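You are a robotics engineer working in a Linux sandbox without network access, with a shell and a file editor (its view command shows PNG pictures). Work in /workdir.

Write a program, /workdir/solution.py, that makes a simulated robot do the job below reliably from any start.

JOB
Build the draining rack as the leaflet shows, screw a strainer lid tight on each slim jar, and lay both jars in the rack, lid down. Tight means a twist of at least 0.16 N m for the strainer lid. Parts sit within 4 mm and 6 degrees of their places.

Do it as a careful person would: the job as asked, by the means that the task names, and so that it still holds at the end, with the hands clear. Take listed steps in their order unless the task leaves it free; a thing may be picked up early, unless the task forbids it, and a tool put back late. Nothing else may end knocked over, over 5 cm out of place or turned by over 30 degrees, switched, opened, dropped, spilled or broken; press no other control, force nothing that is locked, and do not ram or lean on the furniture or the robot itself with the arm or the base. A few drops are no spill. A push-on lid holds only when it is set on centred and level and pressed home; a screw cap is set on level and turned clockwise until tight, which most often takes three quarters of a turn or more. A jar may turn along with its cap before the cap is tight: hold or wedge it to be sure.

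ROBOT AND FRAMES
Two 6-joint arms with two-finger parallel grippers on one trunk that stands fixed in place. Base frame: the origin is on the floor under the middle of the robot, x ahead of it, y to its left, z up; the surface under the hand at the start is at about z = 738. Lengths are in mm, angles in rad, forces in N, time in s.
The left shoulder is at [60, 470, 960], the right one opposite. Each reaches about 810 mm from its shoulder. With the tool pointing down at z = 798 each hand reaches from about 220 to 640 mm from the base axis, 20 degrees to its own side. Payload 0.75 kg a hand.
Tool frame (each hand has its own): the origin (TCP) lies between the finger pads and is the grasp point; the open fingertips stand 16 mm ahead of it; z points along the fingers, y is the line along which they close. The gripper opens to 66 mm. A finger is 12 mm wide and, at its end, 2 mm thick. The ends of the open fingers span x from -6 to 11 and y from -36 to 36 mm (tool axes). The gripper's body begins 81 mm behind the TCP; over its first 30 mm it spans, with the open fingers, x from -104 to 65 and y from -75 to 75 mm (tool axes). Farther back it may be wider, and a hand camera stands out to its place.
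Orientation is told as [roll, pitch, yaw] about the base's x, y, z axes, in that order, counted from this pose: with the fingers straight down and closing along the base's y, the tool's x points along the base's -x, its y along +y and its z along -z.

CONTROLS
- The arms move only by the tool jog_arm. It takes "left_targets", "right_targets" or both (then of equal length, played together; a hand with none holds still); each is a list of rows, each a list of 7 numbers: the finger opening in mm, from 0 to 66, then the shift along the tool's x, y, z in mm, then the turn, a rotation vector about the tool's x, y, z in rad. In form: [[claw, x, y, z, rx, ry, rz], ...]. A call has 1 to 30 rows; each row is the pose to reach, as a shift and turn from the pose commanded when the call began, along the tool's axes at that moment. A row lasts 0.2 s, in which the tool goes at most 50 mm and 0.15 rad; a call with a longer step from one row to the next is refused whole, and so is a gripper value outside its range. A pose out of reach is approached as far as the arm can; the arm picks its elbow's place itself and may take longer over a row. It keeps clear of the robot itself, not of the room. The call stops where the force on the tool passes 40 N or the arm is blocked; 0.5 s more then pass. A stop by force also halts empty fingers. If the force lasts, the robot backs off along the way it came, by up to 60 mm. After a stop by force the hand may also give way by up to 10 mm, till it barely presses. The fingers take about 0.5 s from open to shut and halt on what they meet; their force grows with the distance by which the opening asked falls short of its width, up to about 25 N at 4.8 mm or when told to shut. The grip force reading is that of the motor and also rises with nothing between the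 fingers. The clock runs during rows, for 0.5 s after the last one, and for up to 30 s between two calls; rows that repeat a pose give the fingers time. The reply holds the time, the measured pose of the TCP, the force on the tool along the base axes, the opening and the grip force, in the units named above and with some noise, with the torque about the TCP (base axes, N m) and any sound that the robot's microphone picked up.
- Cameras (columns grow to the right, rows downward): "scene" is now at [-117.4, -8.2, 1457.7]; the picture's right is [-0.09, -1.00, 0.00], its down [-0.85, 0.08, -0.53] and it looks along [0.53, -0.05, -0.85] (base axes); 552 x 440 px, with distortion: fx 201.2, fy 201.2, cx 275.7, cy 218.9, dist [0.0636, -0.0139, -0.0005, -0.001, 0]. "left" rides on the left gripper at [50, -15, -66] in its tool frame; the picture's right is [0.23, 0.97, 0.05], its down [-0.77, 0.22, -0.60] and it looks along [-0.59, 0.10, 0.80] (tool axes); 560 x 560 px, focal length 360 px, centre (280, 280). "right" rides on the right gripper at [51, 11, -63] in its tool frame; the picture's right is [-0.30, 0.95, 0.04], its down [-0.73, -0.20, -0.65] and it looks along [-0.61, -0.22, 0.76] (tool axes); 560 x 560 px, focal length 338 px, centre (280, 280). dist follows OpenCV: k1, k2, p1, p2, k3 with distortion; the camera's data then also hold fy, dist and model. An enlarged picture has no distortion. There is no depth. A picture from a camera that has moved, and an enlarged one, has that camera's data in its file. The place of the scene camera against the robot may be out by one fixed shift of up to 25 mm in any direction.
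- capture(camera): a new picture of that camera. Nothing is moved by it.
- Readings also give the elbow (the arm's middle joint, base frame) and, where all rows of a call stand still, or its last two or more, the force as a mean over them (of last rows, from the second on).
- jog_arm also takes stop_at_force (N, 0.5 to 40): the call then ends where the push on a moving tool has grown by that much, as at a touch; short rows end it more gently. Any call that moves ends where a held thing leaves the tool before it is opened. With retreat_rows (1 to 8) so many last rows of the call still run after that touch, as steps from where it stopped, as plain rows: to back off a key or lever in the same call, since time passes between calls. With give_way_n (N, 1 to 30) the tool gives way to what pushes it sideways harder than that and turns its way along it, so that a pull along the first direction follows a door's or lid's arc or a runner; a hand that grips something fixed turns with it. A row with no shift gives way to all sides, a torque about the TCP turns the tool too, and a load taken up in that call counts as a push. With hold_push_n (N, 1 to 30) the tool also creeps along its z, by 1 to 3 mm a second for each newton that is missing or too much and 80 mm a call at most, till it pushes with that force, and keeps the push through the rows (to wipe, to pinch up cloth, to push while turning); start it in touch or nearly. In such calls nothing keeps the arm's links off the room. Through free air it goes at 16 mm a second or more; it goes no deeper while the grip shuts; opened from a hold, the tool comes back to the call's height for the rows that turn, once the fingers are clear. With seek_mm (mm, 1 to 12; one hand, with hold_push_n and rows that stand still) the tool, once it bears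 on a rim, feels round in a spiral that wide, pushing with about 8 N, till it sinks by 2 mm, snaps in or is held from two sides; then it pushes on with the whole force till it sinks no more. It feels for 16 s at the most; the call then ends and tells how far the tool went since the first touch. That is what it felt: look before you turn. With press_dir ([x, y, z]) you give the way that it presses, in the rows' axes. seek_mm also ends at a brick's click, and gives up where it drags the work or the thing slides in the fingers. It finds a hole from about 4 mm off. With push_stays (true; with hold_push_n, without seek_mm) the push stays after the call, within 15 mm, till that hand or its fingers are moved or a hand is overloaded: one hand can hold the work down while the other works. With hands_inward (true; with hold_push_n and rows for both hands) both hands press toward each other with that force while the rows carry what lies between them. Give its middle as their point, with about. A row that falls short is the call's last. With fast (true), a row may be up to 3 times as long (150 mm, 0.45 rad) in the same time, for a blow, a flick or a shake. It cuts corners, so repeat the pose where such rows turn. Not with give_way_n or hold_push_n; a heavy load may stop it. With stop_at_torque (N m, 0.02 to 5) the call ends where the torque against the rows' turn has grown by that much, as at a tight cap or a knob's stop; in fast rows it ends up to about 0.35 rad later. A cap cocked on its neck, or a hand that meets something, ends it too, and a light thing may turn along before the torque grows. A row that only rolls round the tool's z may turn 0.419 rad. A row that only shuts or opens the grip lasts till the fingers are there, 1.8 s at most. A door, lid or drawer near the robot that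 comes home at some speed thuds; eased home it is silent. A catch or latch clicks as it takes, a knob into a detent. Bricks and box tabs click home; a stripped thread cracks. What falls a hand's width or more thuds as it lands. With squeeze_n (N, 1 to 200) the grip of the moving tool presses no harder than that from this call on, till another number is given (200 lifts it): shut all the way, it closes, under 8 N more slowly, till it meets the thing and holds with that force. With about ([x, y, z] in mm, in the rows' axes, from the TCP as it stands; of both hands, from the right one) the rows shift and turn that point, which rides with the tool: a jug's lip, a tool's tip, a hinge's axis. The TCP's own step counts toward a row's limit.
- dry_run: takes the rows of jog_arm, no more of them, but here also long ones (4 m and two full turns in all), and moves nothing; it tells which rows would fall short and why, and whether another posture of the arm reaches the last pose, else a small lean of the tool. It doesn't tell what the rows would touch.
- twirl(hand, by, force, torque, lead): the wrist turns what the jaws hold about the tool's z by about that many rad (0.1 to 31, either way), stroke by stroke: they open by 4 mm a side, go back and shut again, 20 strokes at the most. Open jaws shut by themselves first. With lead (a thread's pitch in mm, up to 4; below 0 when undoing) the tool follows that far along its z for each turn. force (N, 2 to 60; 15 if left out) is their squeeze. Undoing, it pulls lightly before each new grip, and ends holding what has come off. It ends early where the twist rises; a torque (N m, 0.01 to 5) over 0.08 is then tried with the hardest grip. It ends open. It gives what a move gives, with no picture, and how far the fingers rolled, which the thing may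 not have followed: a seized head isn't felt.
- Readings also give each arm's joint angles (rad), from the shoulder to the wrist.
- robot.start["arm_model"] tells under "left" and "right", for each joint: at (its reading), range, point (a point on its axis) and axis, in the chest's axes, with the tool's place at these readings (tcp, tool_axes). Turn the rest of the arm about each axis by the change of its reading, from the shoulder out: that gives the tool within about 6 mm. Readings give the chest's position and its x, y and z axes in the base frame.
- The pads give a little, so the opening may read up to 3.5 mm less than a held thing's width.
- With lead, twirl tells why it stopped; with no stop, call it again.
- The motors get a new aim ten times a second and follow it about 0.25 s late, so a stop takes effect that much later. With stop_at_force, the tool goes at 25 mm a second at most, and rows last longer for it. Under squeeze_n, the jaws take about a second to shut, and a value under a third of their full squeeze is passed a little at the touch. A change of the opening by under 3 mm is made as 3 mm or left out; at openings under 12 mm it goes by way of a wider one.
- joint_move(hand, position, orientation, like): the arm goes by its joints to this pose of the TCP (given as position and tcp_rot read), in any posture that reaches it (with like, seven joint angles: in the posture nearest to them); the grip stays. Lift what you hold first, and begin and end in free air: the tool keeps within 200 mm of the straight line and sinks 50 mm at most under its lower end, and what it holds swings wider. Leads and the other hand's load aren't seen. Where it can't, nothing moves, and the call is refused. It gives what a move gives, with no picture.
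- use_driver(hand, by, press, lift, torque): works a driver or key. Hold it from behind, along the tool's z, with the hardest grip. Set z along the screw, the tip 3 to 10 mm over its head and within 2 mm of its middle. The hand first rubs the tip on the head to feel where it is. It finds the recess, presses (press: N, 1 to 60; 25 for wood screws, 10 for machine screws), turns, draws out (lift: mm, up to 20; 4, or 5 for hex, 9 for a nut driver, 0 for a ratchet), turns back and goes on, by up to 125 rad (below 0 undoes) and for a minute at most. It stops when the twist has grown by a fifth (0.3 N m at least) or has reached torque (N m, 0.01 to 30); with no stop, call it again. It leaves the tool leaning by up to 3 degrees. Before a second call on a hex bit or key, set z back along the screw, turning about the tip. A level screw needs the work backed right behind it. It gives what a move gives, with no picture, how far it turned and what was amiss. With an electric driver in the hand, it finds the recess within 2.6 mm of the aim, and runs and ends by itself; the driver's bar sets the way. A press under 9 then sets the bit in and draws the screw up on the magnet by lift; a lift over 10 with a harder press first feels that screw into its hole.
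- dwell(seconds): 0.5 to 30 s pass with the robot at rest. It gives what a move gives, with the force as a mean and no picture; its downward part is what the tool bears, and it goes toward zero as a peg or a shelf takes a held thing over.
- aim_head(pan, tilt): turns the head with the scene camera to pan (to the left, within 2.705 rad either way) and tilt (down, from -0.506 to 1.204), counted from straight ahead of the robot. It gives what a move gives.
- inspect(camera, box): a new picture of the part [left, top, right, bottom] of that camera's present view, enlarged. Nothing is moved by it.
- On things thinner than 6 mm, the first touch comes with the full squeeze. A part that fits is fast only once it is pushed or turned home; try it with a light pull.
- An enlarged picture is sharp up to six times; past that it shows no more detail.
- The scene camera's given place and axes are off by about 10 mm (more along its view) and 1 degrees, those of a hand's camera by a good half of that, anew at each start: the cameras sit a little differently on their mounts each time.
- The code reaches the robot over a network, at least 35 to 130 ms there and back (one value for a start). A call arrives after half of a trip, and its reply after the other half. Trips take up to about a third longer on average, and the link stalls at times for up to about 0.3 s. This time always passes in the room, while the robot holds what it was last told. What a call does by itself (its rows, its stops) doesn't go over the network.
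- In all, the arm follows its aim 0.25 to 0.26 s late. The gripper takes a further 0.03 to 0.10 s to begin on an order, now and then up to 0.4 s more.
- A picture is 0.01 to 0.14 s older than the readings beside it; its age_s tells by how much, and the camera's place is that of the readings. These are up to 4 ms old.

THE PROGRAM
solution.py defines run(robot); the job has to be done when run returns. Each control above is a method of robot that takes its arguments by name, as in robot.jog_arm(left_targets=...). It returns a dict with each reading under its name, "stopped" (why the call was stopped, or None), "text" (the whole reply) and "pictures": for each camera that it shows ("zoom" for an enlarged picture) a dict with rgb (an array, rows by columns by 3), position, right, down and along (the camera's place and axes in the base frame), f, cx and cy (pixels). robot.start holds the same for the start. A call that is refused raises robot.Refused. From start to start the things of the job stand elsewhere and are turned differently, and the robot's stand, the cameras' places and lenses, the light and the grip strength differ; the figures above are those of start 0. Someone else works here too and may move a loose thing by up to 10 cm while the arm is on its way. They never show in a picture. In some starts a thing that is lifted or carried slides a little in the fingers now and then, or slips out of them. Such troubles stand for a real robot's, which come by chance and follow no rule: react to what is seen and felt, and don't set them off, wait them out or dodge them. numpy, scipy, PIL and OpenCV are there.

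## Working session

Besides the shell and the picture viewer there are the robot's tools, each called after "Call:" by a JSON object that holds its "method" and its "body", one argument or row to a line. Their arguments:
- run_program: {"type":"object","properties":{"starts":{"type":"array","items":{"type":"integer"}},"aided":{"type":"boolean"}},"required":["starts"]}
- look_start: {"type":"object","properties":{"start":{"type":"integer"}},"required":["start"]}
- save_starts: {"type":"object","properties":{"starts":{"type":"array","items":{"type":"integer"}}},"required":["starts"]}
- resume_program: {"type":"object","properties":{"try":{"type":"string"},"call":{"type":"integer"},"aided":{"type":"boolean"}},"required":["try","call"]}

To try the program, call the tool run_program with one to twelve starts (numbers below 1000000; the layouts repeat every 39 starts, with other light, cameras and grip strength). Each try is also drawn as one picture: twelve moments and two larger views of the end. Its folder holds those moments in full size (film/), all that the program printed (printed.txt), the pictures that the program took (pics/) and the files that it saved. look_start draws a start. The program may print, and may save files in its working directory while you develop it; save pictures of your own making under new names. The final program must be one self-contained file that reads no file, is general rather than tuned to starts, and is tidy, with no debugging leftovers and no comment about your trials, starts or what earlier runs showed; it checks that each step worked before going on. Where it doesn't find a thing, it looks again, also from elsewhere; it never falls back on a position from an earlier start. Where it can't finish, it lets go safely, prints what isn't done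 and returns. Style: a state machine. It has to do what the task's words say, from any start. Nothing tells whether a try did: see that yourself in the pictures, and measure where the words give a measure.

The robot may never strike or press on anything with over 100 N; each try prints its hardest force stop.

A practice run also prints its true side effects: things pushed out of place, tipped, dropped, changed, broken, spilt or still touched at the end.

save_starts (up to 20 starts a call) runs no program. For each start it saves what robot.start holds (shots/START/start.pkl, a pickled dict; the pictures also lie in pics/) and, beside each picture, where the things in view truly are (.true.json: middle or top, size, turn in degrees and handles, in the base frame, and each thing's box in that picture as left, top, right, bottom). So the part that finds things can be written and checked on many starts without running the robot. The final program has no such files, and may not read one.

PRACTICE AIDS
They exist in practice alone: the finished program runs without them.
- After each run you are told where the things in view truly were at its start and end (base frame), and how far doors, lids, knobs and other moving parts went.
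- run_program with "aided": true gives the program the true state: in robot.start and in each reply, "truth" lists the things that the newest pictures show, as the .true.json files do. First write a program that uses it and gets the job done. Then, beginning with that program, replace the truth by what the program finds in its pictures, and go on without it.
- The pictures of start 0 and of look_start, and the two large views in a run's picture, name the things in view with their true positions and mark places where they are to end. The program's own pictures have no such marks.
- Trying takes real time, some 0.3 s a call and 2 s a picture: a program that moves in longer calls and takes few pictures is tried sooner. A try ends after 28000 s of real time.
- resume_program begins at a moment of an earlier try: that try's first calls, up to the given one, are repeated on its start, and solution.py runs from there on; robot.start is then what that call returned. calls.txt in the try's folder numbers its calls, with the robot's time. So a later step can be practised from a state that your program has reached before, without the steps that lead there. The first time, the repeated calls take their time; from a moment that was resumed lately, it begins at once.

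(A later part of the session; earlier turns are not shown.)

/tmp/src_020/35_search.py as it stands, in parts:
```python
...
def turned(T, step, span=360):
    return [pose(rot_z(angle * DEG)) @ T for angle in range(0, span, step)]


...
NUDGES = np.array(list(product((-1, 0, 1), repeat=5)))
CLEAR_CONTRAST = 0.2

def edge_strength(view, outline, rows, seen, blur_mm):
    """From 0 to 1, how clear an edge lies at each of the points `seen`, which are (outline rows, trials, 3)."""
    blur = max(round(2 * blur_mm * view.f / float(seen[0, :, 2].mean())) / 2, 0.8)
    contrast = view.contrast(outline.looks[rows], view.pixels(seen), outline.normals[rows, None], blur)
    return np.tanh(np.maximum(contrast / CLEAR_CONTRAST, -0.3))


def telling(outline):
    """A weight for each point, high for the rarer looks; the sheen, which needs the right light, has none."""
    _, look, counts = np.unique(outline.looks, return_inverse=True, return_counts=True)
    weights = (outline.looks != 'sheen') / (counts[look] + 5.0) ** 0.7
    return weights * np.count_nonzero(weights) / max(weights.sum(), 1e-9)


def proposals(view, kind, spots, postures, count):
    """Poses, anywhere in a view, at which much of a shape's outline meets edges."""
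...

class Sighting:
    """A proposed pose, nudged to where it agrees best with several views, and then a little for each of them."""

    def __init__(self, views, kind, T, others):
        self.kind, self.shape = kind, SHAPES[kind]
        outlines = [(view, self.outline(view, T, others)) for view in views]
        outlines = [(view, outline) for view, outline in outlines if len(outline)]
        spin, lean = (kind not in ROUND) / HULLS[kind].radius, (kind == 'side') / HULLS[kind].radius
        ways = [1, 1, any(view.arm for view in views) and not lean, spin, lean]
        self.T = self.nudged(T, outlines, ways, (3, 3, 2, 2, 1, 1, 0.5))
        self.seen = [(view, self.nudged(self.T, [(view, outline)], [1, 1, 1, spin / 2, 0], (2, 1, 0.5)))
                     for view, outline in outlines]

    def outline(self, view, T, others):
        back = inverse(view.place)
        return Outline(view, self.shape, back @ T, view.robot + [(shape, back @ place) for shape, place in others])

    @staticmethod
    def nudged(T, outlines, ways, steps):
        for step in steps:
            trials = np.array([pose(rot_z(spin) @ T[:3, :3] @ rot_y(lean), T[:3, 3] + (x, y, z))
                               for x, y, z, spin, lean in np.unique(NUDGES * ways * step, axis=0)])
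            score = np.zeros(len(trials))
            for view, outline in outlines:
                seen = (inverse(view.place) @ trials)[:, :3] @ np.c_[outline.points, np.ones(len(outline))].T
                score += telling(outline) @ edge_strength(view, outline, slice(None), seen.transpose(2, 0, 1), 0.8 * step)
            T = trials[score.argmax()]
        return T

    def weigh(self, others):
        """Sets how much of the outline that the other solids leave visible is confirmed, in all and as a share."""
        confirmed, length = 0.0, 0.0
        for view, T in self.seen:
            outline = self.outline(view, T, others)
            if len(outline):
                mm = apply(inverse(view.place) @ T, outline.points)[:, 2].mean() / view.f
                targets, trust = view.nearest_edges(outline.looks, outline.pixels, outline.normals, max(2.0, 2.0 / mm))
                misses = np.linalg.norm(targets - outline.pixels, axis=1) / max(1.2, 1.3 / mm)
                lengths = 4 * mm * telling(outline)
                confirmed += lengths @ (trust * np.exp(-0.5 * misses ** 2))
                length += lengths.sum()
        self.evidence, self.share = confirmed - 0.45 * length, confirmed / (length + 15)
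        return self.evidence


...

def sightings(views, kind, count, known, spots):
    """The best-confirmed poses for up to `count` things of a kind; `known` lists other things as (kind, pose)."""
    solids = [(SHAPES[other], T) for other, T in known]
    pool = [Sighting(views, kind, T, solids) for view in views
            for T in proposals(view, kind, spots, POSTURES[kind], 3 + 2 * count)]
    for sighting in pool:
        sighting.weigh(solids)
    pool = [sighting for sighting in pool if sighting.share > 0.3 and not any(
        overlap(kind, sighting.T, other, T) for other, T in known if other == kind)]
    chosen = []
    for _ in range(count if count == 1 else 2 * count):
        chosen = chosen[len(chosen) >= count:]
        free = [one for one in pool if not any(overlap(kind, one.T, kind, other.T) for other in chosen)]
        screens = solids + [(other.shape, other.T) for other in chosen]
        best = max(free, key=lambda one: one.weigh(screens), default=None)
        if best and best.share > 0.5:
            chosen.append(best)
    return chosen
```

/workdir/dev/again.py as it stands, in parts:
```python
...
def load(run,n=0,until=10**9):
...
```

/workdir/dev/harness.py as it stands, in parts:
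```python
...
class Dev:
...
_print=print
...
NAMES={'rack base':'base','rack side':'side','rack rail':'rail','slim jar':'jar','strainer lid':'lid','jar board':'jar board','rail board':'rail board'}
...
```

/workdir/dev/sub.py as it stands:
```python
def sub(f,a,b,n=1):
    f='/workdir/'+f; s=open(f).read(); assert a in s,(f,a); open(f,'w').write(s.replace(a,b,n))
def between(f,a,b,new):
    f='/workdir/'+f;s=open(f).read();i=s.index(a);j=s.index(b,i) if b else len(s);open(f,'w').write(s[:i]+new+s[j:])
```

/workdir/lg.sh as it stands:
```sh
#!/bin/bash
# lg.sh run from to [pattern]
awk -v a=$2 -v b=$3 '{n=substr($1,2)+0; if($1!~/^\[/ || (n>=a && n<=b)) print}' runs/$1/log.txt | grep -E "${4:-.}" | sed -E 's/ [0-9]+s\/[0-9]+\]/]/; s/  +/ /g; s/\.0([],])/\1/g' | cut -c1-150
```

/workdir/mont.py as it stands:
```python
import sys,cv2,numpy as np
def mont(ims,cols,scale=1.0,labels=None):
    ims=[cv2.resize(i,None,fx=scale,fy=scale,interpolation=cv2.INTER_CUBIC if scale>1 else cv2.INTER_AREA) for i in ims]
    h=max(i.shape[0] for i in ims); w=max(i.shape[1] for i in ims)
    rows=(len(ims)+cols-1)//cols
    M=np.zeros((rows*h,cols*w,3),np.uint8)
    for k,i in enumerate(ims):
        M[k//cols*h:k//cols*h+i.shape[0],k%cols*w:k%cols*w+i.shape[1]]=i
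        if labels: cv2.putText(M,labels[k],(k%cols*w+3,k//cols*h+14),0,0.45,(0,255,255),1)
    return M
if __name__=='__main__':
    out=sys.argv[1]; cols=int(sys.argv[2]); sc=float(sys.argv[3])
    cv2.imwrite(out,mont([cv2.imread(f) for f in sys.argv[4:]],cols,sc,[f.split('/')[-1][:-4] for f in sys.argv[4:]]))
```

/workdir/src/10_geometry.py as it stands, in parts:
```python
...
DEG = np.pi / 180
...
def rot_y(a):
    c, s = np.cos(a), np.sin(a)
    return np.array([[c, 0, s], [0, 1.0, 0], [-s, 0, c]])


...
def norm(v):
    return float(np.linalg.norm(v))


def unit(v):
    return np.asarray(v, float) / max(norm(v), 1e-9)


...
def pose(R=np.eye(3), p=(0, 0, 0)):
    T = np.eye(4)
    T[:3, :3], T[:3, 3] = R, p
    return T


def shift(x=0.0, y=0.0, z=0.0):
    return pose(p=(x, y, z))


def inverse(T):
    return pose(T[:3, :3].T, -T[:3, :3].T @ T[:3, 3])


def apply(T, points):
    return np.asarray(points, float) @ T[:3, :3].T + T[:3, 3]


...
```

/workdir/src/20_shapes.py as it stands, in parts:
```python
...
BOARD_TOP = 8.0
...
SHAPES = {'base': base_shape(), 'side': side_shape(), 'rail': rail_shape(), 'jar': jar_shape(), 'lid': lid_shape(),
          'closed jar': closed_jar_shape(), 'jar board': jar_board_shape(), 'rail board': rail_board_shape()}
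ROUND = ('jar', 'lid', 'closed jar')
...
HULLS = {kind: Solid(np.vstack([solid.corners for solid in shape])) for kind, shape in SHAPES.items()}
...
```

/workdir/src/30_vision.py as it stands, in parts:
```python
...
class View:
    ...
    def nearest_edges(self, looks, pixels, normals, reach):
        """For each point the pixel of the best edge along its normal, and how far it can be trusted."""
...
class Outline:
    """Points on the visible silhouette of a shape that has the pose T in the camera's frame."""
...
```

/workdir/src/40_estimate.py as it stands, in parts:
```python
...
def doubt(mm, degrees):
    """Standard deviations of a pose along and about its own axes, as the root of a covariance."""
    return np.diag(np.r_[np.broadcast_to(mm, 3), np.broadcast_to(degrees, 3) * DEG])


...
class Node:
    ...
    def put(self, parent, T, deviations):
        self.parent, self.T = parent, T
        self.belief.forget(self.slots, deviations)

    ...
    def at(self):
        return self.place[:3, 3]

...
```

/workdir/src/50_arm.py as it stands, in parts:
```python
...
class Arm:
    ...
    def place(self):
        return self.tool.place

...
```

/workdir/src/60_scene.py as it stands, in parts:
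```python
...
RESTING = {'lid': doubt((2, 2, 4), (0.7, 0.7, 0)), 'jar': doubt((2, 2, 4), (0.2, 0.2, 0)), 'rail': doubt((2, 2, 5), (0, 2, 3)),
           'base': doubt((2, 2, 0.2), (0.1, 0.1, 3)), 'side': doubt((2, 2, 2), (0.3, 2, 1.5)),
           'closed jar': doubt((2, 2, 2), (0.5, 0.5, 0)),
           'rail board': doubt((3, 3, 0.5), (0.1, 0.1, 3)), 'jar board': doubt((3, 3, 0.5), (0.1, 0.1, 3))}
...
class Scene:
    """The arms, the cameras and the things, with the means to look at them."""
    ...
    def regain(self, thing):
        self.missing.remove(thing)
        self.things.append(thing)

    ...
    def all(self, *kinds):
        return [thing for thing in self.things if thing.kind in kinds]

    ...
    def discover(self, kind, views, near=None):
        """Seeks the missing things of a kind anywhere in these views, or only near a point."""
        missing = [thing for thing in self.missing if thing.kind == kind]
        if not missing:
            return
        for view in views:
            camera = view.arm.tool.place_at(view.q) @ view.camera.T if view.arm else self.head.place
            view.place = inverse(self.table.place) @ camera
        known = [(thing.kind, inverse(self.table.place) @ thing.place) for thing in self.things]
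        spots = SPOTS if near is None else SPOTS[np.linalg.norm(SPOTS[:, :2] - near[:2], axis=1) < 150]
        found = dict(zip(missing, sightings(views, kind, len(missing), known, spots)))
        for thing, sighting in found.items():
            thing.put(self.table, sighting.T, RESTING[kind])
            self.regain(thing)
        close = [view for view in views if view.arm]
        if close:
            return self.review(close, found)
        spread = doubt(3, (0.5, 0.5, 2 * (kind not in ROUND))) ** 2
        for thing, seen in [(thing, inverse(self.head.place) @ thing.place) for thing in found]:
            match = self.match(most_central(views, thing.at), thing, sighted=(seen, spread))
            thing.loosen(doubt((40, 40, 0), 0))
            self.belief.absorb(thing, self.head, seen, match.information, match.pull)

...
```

```bash
cd /workdir && for r in 019_start2 019_start4 019_start5 020_start2 020_start4 020_start5 021_start2 021_start4 021_start5; do echo "== $r"; ./lg.sh $r 0 760 'STATE|SLID|PRINT|STOPPED' | grep -B1 -E 'SLID|PRINT|STOPPED' | grep -v '^--' | cut -c1-90 | head -14; done
```

```text
== 019_start2
[85] STATE take_side
[100] SLID [ 7. 6. 39.] side [526, -356, 792] -> [526, -356, 827] 95.0 0
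[102] STATE slot_side
[103] SLID [-205. 236. -0.] side [526, -356, 827] -> [313, -125, 824] 89.0 4
[109] SLID [ 7. -0. -9.] side [313, -125, 824] -> [313, -127, 814] 89.0 6
[113] SLID [ 6. 2. -11.] side [313, -127, 814] -> [312, -128, 801] 89.0 6
[121] SLID [ 9. 2. -8.] side [307, -127, 801] -> [310, -128, 790] 89.0 1
[134] STATE take_side
[146] SLID [ 8. 6. 38.] side [523, -402, 792] -> [524, -402, 828] -86.0 0
[148] STATE slot_side
[149] SLID [-145. 407. 112.] side [524, -402, 828] -> [372, -1, 938] 67.0 2
[150] SLID [ -52. 52. -124.] side [372, -1, 938] -> [315, 48, 819] 89.0 1
[155] SLID [ 5. 6. -3.] side [315, 48, 819] -> [315, 51, 817] 89.0 6
[159] SLID [ 4. 1. -15.] side [315, 51, 817] -> [314, 50, 801] 89.0 6
== 019_start4
[116] STATE take_side
[131] SLID [-5. -5. 38.] side [503, -384, 809] -> [504, -383, 847] 83.0 0
[133] STATE slot_side
[134] SLID [-219. 237. -1.] side [504, -383, 847] -> [289, -141, 846] 92.0 7
[140] SLID [ 1. -5. -16.] side [289, -141, 846] -> [291, -141, 832] 92.0 7
[144] SLID [ -1. -5. -16.] side [291, -141, 832] -> [291, -141, 818] 92.0 7
[148] SLID [-8. -6. -5.] side [291, -141, 818] -> [284, -142, 814] 92.0 6
[152] SLID [ 4. -4. -9.] side [284, -142, 814] -> [290, -141, 807] 92.0 1
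[165] STATE take_side
[177] SLID [-3. -4. 33.] side [485, -400, 809] -> [485, -399, 844] 83.0 0
[179] STATE slot_side
[180] SLID [-204. 430. 74.] side [485, -399, 844] -> [283, 37, 920] 92.0 7
[181] SLID [ -1. -4. -74.] side [283, 37, 920] -> [282, 38, 846] 92.0 7
[186] SLID [ -0. -5. -34.] side [282, 38, 846] -> [281, 37, 814] 93.0 7
== 019_start5
[150] STATE take_side
[164] SLID [-1. 2. 38.] side [569, -415, 801] -> [569, -414, 838] 103.0 0
[166] STATE slot_side
[167] SLID [-279. 281. 8.] side [569, -414, 838] -> [292, -134, 845] 92.0 7
[168] SLID [-1. 1. -9.] side [292, -134, 845] -> [292, -134, 835] 92.0 7
[173] SLID [ -2. -4. -12.] side [292, -134, 835] -> [292, -137, 823] 91.0 7
[177] SLID [ -4. 0. -13.] side [292, -137, 823] -> [290, -136, 810] 92.0 7
[185] SLID [ 2. -0. -8.] side [286, -136, 807] -> [290, -136, 799] 92.0 2
[198] STATE take_side
[211] SLID [-2. 1. 39.] side [565, -386, 801] -> [565, -386, 838] 108.0 0
[213] STATE slot_side
[214] SLID [-281. 431. 95.] side [565, -386, 838] -> [286, 43, 931] 92.0 7
[215] SLID [ -3. 1. -93.] side [286, 43, 931] -> [285, 44, 836] 92.0 7
[220] SLID [ -1. -1. -10.] side [285, 44, 836] -> [286, 43, 824] 92.0 7
== 020_start2
[154] STATE slot_side
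[184] SLID side [-1.2 -7.1 6.2 -5.4 0.3 -1.4]
[335] STATE take_jar
[348] SLID jar [ -3.6 0.6 -11.2 -0.6 -0.3 -0.1]
[349] STATE stand_jar
[350] STOPPED stopped in row 5 (right hand): the held thing left the tool; the commanded p
[350] PRINT stand_jar: stopped in row 5 (right hand): the held thing left the tool; the co
[388] STATE take_jar
[397] PRINT take_jar: the jar is not where it was
[402] STATE search
[487] PRINT search: a jar is nowhere to be seen
[492] STATE search
[577] PRINT search: a jar is nowhere to be seen
[582] STATE search
== 020_start4
[93] STATE draw_base
[97] PRINT draw_base: the base is not where it was
[219] STATE take_side
[223] PRINT take_side: the side is not where it was
[240] STATE take_side
[243] PRINT take_side: the side is not where it was
[260] STATE take_side
[263] PRINT take_side: the side is not where it was
[280] STATE take_side
[283] PRINT take_side: the side is not where it was
[300] STATE take_side
[303] PRINT take_side: the side is not where it was
[320] STATE take_side
[323] PRINT take_side: the side is not where it was
== 020_start5
[140] STATE slot_side
[145] SLID side [ 0.7 -1.5 -1.3 -4.1 -0.3 0.6]
[146] SLID side [-0.5 -1.9 -4.5 0.1 0.3 0. ]
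[372] STATE stand_jar
[374] SLID jar [-20.8 -0.8 17. 2.2 14.9 0. ]
[493] STATE hold_jar
[497] PRINT hold_jar: the jar is not where it was
[611] STATE lay_jar
[618] SLID closed jar [-0.4 7.5 -1.6 2.7 -3. -0.3]
[620] SLID closed jar [-2.2 -4.9 -0. -2.7 1.2 0.3]
[629] SLID closed jar [ 1.5 7.3 0.8 3.4 -1. -0.2]
[630] PRINT lay_jar: the jar does not go down into its bay
[636] STATE lay_jar
[640] SLID closed jar [-2. -5.3 1. -2.5 2.9 -0.6]
== 021_start2
[113] STATE take_side
[128] SLID side [ 0.3 2.1 -9.2 0.3 -0.4 0.3]
[182] STATE slot_side
[184] STOPPED stopped in row 14 (right hand): the held thing left the tool; the commanded 
[184] PRINT slot_side: stopped in row 14 (right hand): the held thing left the tool; the c
[464] STATE screw_lid
[487] SLID lid [ 1.4 0.4 -10.7 0.3 -0.6 0. ]
[701] STATE finish
[709] PRINT The rack is built, and both jars lie in it with their lids tight.
== 021_start4
[126] STATE take_side
[140] SLID side [ -0.1 13.3 -24.5 0.6 -0.3 -0.3]
[662] STATE finish
[670] PRINT The rack is built, and both jars lie in it with their lids tight.
== 021_start5
[162] STATE slot_side
[163] STOPPED stopped in row 29 (right hand): the held thing left the tool; the commanded 
[163] PRINT slot_side: stopped in row 29 (right hand): the held thing left the tool; the c
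[202] STATE slot_side
[208] SLID side [-0.1 24.9 -1.7 26. -0.5 -1.4]
[237] PRINT slot_side: the side does not find its slot
[243] STATE slot_side
[276] PRINT slot_side: the side does not find its slot
[282] STATE slot_side
[315] PRINT slot_side: the side does not find its slot
[321] STATE slot_side
[354] PRINT slot_side: the side does not find its slot
[360] STATE slot_side
[393] PRINT slot_side: the side does not find its slot
```

```bash
cd /workdir && cp -r src /tmp/src_021b && cat dev/sub.py && cat dev/pic.py && rm -rf runs/00* runs/01[0-8]* && df -h . | tail -1 && ./py dev/pic.py 3 0.6 020_start4:235 237 239
```

```text
def sub(f,a,b,n=1):
    f='/workdir/'+f; s=open(f).read(); assert a in s,(f,a); open(f,'w').write(s.replace(a,b,n))
def between(f,a,b,new):
    f='/workdir/'+f;s=open(f).read();i=s.index(a);j=s.index(b,i) if b else len(s);open(f,'w').write(s[:i]+new+s[j:])
"""pic.py cols scale run:call ... -> /tmp/m.png (raw pictures; call with 'o' suffix = overlay)"""
from again import *
from mont import mont
ims=[];names=[];cache={}
for a in sys.argv[3:]:
    if ':' in a: run,a=a.split(':')
    if a.endswith('o') and not os.path.exists(f'/workdir/runs/{run}/ov/{int(a[:-1]):04d}.jpg'): print('no',a);continue
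    if a.endswith('o'): ims.append(cv2.imread(f'/workdir/runs/{run}/ov/{int(a[:-1]):04d}.jpg'))
    else:
        if run not in cache: cache={run:[x for x in records(run) if not isinstance(x[2],str)]}
        first=min(int(f.split('job')[-1][:-4]) for f in glob.glob(f'/workdir/runs/{run}/job*.pkl'))
        name,kw,r=cache[run][int(a)-first]
        if not r.get("pictures"): print("no",a);continue
        im=(255*(list(dec(r)['pictures'].values())[0]['rgb'][:,:,::-1]/255)**.7).astype(np.uint8)
        ims.append(np.ascontiguousarray(im if kw.get('camera')=='scene' else im[::-1,::-1]))
    names.append(run[-7:]+':'+a)
cv2.imwrite('/tmp/m.png',mont(ims,int(sys.argv[1]),float(sys.argv[2]),names))
/dev/vda        252G   14G   68G  17% /
```

View /tmp/m.png

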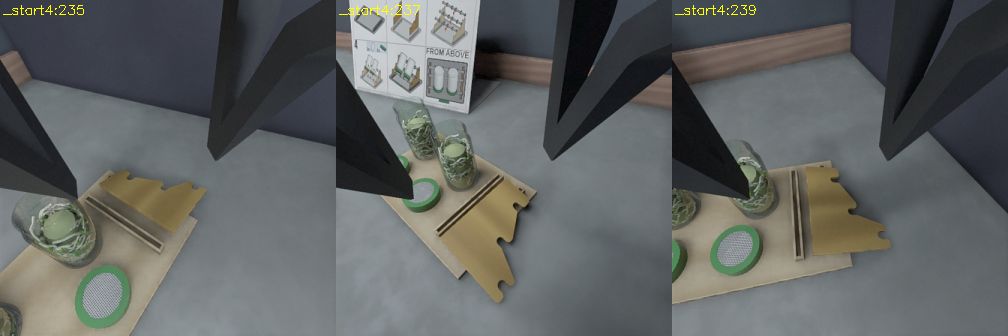

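```bash
cd /workdir && cat > /tmp/e.py <<'EOF'
from sub import sub, between
f='src/35_search.py'
between(f,'SPOTS = ','CLEAR_CONTRAST','''def tipped(kind, tilts, heights, step):
    """Postures at these tilts, with the lowest corner at these heights, turned every way."""
    postures = []
    for tilt, height in product(tilts, heights):
        R = rot_y(tilt * DEG)
        T = pose(R, (0, 0, height - (HULLS[kind].corners @ R[2]).min()))
        postures += turned(T, step, 360 if tilt % 180 or kind == 'side' else 180 if kind == 'rail' else 1)
    return postures


SPOTS = np.array([(x, y, 0) for x in range(200, 745, 5) for y in range(-590, 500, 5)], np.float32)
POSTURES = {'base': turned(np.eye(4), 5), 'side': turned(shift(z=BOARD_TOP), 8), 'rail': turned(shift(z=25), 4, 180),
            'jar': [shift(z=BOARD_TOP)], 'lid': [shift(z=BOARD_TOP)], 'closed jar': [np.eye(4)],
            'jar board': turned(np.eye(4), 5), 'rail board': turned(np.eye(4), 5, 180)}
FALLEN = {'side': tipped('side', range(-120, 121, 15), [4], 8),
          'rail': tipped('rail', [0], (0, 14, 36, 53, 88), 4) + tipped('rail', (8, 16, 26, 38), [3], 4),
          'lid': tipped('lid', range(0, 181, 18), (4, 50, 100), 30), 'jar': tipped('jar', (0, 12, 75, 90, 105), [4], 10),
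          'closed jar': tipped('closed jar', (0, 12, 45, 70, 90, 110, 135, 160, 180), (4, 35), 10)}
''')
between(f,'class Sighting','    def weigh','''class Sighting:
    """A proposed pose, nudged to where it agrees best with several views, and then a little for each of them."""

    def __init__(self, views, kind, T, others, eye=None):
        """A pose that comes with the `eye` that saw it may lie anywhere along that ray and lean any way."""
        self.kind, self.shape = kind, SHAPES[kind]
        outlines = self.outlines(views, T, others)
        if eye is None:
            turns = np.array([0, kind == 'side', kind not in ROUND]) / HULLS[kind].radius
            ways = np.r_[1, 1, any(view.arm for view in views) and kind != 'side', turns]
        else:
            turns = np.array([kind != 'rail', 1, kind not in ROUND]) / HULLS[kind].radius
            ways, ray = np.r_[1, 1, 1, turns], unit(apply(T, HULLS[kind].centre) - eye)
            T = self.best([shift(*ray * way) @ T for way in range(-45, 46, 3)], outlines, 3)
            T = self.nudged(T, outlines, ways, (5, 4, 4, 3))
            outlines = self.outlines(views, T, others)
        self.T = self.nudged(T, outlines, ways, (3, 3, 2, 2, 1, 1, 0.5))
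        self.seen = [(view, self.nudged(self.T, [(view, outline)], np.r_[1, 1, 1, 0, 0, turns[2] / 2], (2, 1, 0.5)))
                     for view, outline in outlines]

    def outlines(self, views, T, others):
        """The views that show some of the outline, each with what it shows."""
        found = []
        for view in views:
            back = inverse(view.place)
            found.append((view, Outline(view, self.shape, back @ T, view.robot + [(shape, back @ place) for shape, place in others])))
        return [(view, outline) for view, outline in found if len(outline)]

    @staticmethod
    def best(trials, outlines, blur_mm):
        score = np.zeros(len(trials))
        for view, outline in outlines:
            seen = (inverse(view.place) @ trials)[:, :3].astype(np.float32) @ np.c_[outline.points, np.ones(len(outline))].T.astype(np.float32)
            score += telling(outline) @ edge_strength(view, outline, slice(None), seen.transpose(2, 0, 1), blur_mm)
        return trials[score.argmax()]

    def nudged(self, T, outlines, ways, steps):
        nudges = np.array(list(product(*[(0, -way, way) if way else (0,) for way in ways])))
        for step in steps:
            trials = np.tile(T, (len(nudges), 1, 1))
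            trials[:, :3, :3] = T[:3, :3] @ Rotation.from_rotvec(nudges[:, 3:] * step).as_matrix()
            trials[:, :3, 3] += nudges[:, :3] * step
            T = self.best(trials, outlines, 0.8 * step)
        return T

''')
between(f,'        for view, T in self.seen:','        self.evidence','''        for view, T in self.seen:
            for _, outline in self.outlines([view], T, others):
                mm = apply(inverse(view.place) @ T, outline.points)[:, 2].mean() / view.f
                targets, trust = view.nearest_edges(outline.looks, outline.pixels, outline.normals, max(2.0, 2.0 / mm))
                misses = np.linalg.norm(targets - outline.pixels, axis=1) / max(1.2, 1.3 / mm)
                lengths = 4 * mm * telling(outline)
                confirmed += lengths @ (trust * np.exp(-0.5 * misses ** 2))
                length += lengths.sum()
''')
between(f,'def sightings','    for sighting in pool:','''def sightings(views, kind, count, known, spots, fallen):
    """The best-confirmed poses for up to `count` things of a kind; `known` lists other things as (kind, pose)."""
    solids = [(SHAPES[other], T) for other, T in known]
    pool = [Sighting(views, kind, T, solids) for view in views
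            for T in proposals(view, kind, spots, POSTURES[kind], 3 + 2 * count)]
    if fallen:
        pool += [Sighting(views, kind, T, solids, view.place[:3, 3]) for view in views
                 for T in proposals(view, kind, spots, FALLEN[kind], 10)]
''')
f='src/60_scene.py'
between(f,"        found = dict(zip(missing","        if close:",'''        close = [view for view in views if view.arm]
        fallen = close and kind in FALLEN and any(thing.parent for thing in missing)
        found = dict(zip(missing, sightings(views, kind, len(missing), known, spots, fallen)))
        for thing, sighting in found.items():
            thing.put(self.table, sighting.T, thing.freedoms @ doubt(2, 3) if fallen else RESTING[kind])
            self.regain(thing)
''')
EOF
./py /tmp/e.py && cat > dev/t_fall.py <<'EOF'
"""t_fall.py run call : replay a search offline and print the sightings"""
from again import *
import again as A
_s=A.sightings
def sightings(views,kind,count,known,spots,fallen):
    pool=[];I=Sighting.__init__
    def init(s,*a): I(s,*a);s.eye=len(a)>4;pool.append(s)
    Sighting.__init__=init;t=time.time()
    r=_s(views,kind,count,known,spots,fallen);Sighting.__init__=I
    A._print(kind,count,'fallen',bool(fallen),'%.0fs'%(time.time()-t),len(pool))
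    shown=[]
    for s in sorted(pool,key=lambda s:-s.evidence):
        c=apply(s.T,HULLS[kind].centre)
        same=[o for o in shown if norm(o.T[:3,3]-s.T[:3,3])<5 and (kind=='rail' or norm(o.T[:3,2]-s.T[:3,2])<.2)]
        if same: same[0].n+=1;continue
        s.n=1;shown.append(s)
    for s in shown[:4]: A._print('  *' if s in r else '   ',apply(s.T,HULLS[kind].centre).round(),'tilt %.0f'%(np.arcsin(s.T[2,0])/DEG if kind=='rail' else np.arccos(np.clip(s.T[2,2],-1,1))/DEG),'ev %.0f share %.2f'%(s.evidence,s.share),'n',s.n,s.eye)
    return r
A.sightings=sightings
for arg in sys.argv[1:]:
    if ':' in arg: run,arg=arg.split(':')
    job,state=load(run,int(arg));sc=job.scene
    if not hasattr(sc,'base'): sc.base=sc.all('base')[0]
    try: job.step(state)
    except End as e: A._print('end',e)
    A._print([(NAMES[t['name']],t['centre'],t['tilt']) for t in Dev.truth if t['name'] in NAMES and t['tilt']>5],sc.table.at[2].round())
EOF
./py dev/t_fall.py 020_start4:228; ./lg.sh 020_start4 226 241 | cut -c1-100 | head -20
```

```text
end 240 inspect
[('rail', [392.0, 263.0, 777.0], 90), ('rail', [446.0, 271.0, 777.0], 90), ('rail', [500.0, 280.0, 777.0], 90), ('side', [480.0, -436.0, 769.0], 109)] 751.0
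[228] match scene base n=217 q=0.93 s=0.5 [-0.29 0.08 0.01 0. -0. -0.1 ]
[228] match scene lid n=69 q=0.91 s=0.3 [ 0.09 0.01 0. -0.09 -0.07 -0. ]
[228] match scene lid n=69 q=0.92 s=0.3 [ 0. -0.18 -0.01 -0.02 -0.06 0. ]
[228] match scene rail n=152 q=0.79 s=0.2 [ 0.08 0.01 -0.11 -0. -0.01 -0.09]
[228] match scene rail n=147 q=0.78 s=0.2 [ 0.11 0.02 0.08 0. -0.11 -0.01]
[228] match scene rail n=161 q=0.79 s=0.2 [ 0.05 -0.04 0.06 0. 0.04 -0.12]
[228] match scene side n=55 q=0.87 s=0.7 [-0.28 0.16 -0.13 0.05 -0.08 -0.21]
[228] match scene jar n=97 q=0.85 s=0.5 [-0.09 -0.32 0.07 -0. 0.01 0. ]
[228] match scene jar n=96 q=0.81 s=0.1 [-0.02 -0.04 -0.1 0. -0. -0. ]
[228] STATE search
[233] match scene side n=115 q=0.06 s=0.9 [ 0.87 -2.27 -2.33 0.04 -0.1 0.1 ]
[233] match scene side n=165 q=0.35 s=4.4 [ -8.51 -13.22 12.94 -1.17 8.48 0.67]
[233] REFUTED side scene
[235] match right base n=0 q=0.00 s=0.0 [0. 0. 0. 0. 0. 0.]
[235] match right lid n=134 q=0.93 s=1.1 [-1.12 1.82 0.01 0.19 0.05 0.05]
[235] match right lid n=0 q=0.00 s=0.0 [0. 0. 0. 0. 0. 0.]
[235] match right side n=0 q=0.00 s=0.0 [0. 0. 0. 0. 0. 0.]
[235] match right jar n=19 q=0.99 s=0.6 [ 0.14 -0.17 0.26 0.04 0.01 -0.13]
[235] match right jar n=128 q=0.83 s=0.4 [-0.01 0.05 0.14 -0.01 -0. 0.03]
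[237] match right lid n=60 q=0.87 s=0.7 [ 0.51 1.07 0.54 0.21 0. -0.07]
```

```bash
cd /workdir && ./py - <<'EOF'
from sub import sub
sub('dev/t_fall.py','for arg in sys.argv','''_r=Scene.recall
def recall(s,*a):
    try: _r(s,*a)
    except End: pass
Scene.recall=recall
for arg in sys.argv''')
sub('dev/t_fall.py',"t['tilt']>5]","t['tilt']>5 and not (t['name']=='rack rail' and t['centre'][2]-sc.table.at[2]>20 and t['tilt']==90)]")
EOF
./py dev/t_fall.py 020_start4:228; tail -5 /tmp/w/log.txt
```

```text
side 1 fallen True 32s 60
  * [ 484. -430.   21.] tilt 109 ev 678 share 0.81 n 7 True
    [ 485. -432.   17.] tilt 108 ev 673 share 0.81 n 21 True
    [ 485. -432.   16.] tilt 102 ev 357 share 0.63 n 1 True
    [ 486. -432.   14.] tilt 94 ev 120 share 0.51 n 2 True
[('side', [480.0, -436.0, 769.0], 109)] 751.0
[239 337s/1]   match right jar n=23 q=0.74 s=0.4 [-0.03 -0.05  0.15  0.   -0.   -0.  ]
[239 337s/1]   match right jar n=80 q=0.90 s=0.5 [-0.02 -0.08  0.21 -0.02 -0.03  0.02]
[240 337s/33]   match right side n=120 q=0.92 s=1.3 [-2.73  0.09  0.82 -0.5  -0.01 -0.13]
[240 337s/33]   match right side n=161 q=0.54 s=1.0 [-0.47 -1.24  1.06 -0.11  0.08  0.18]
[240 337s/33]   match right side n=153 q=0.75 s=0.5 [-0.36  0.11  0.5   0.04  0.14 -0.03]
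```

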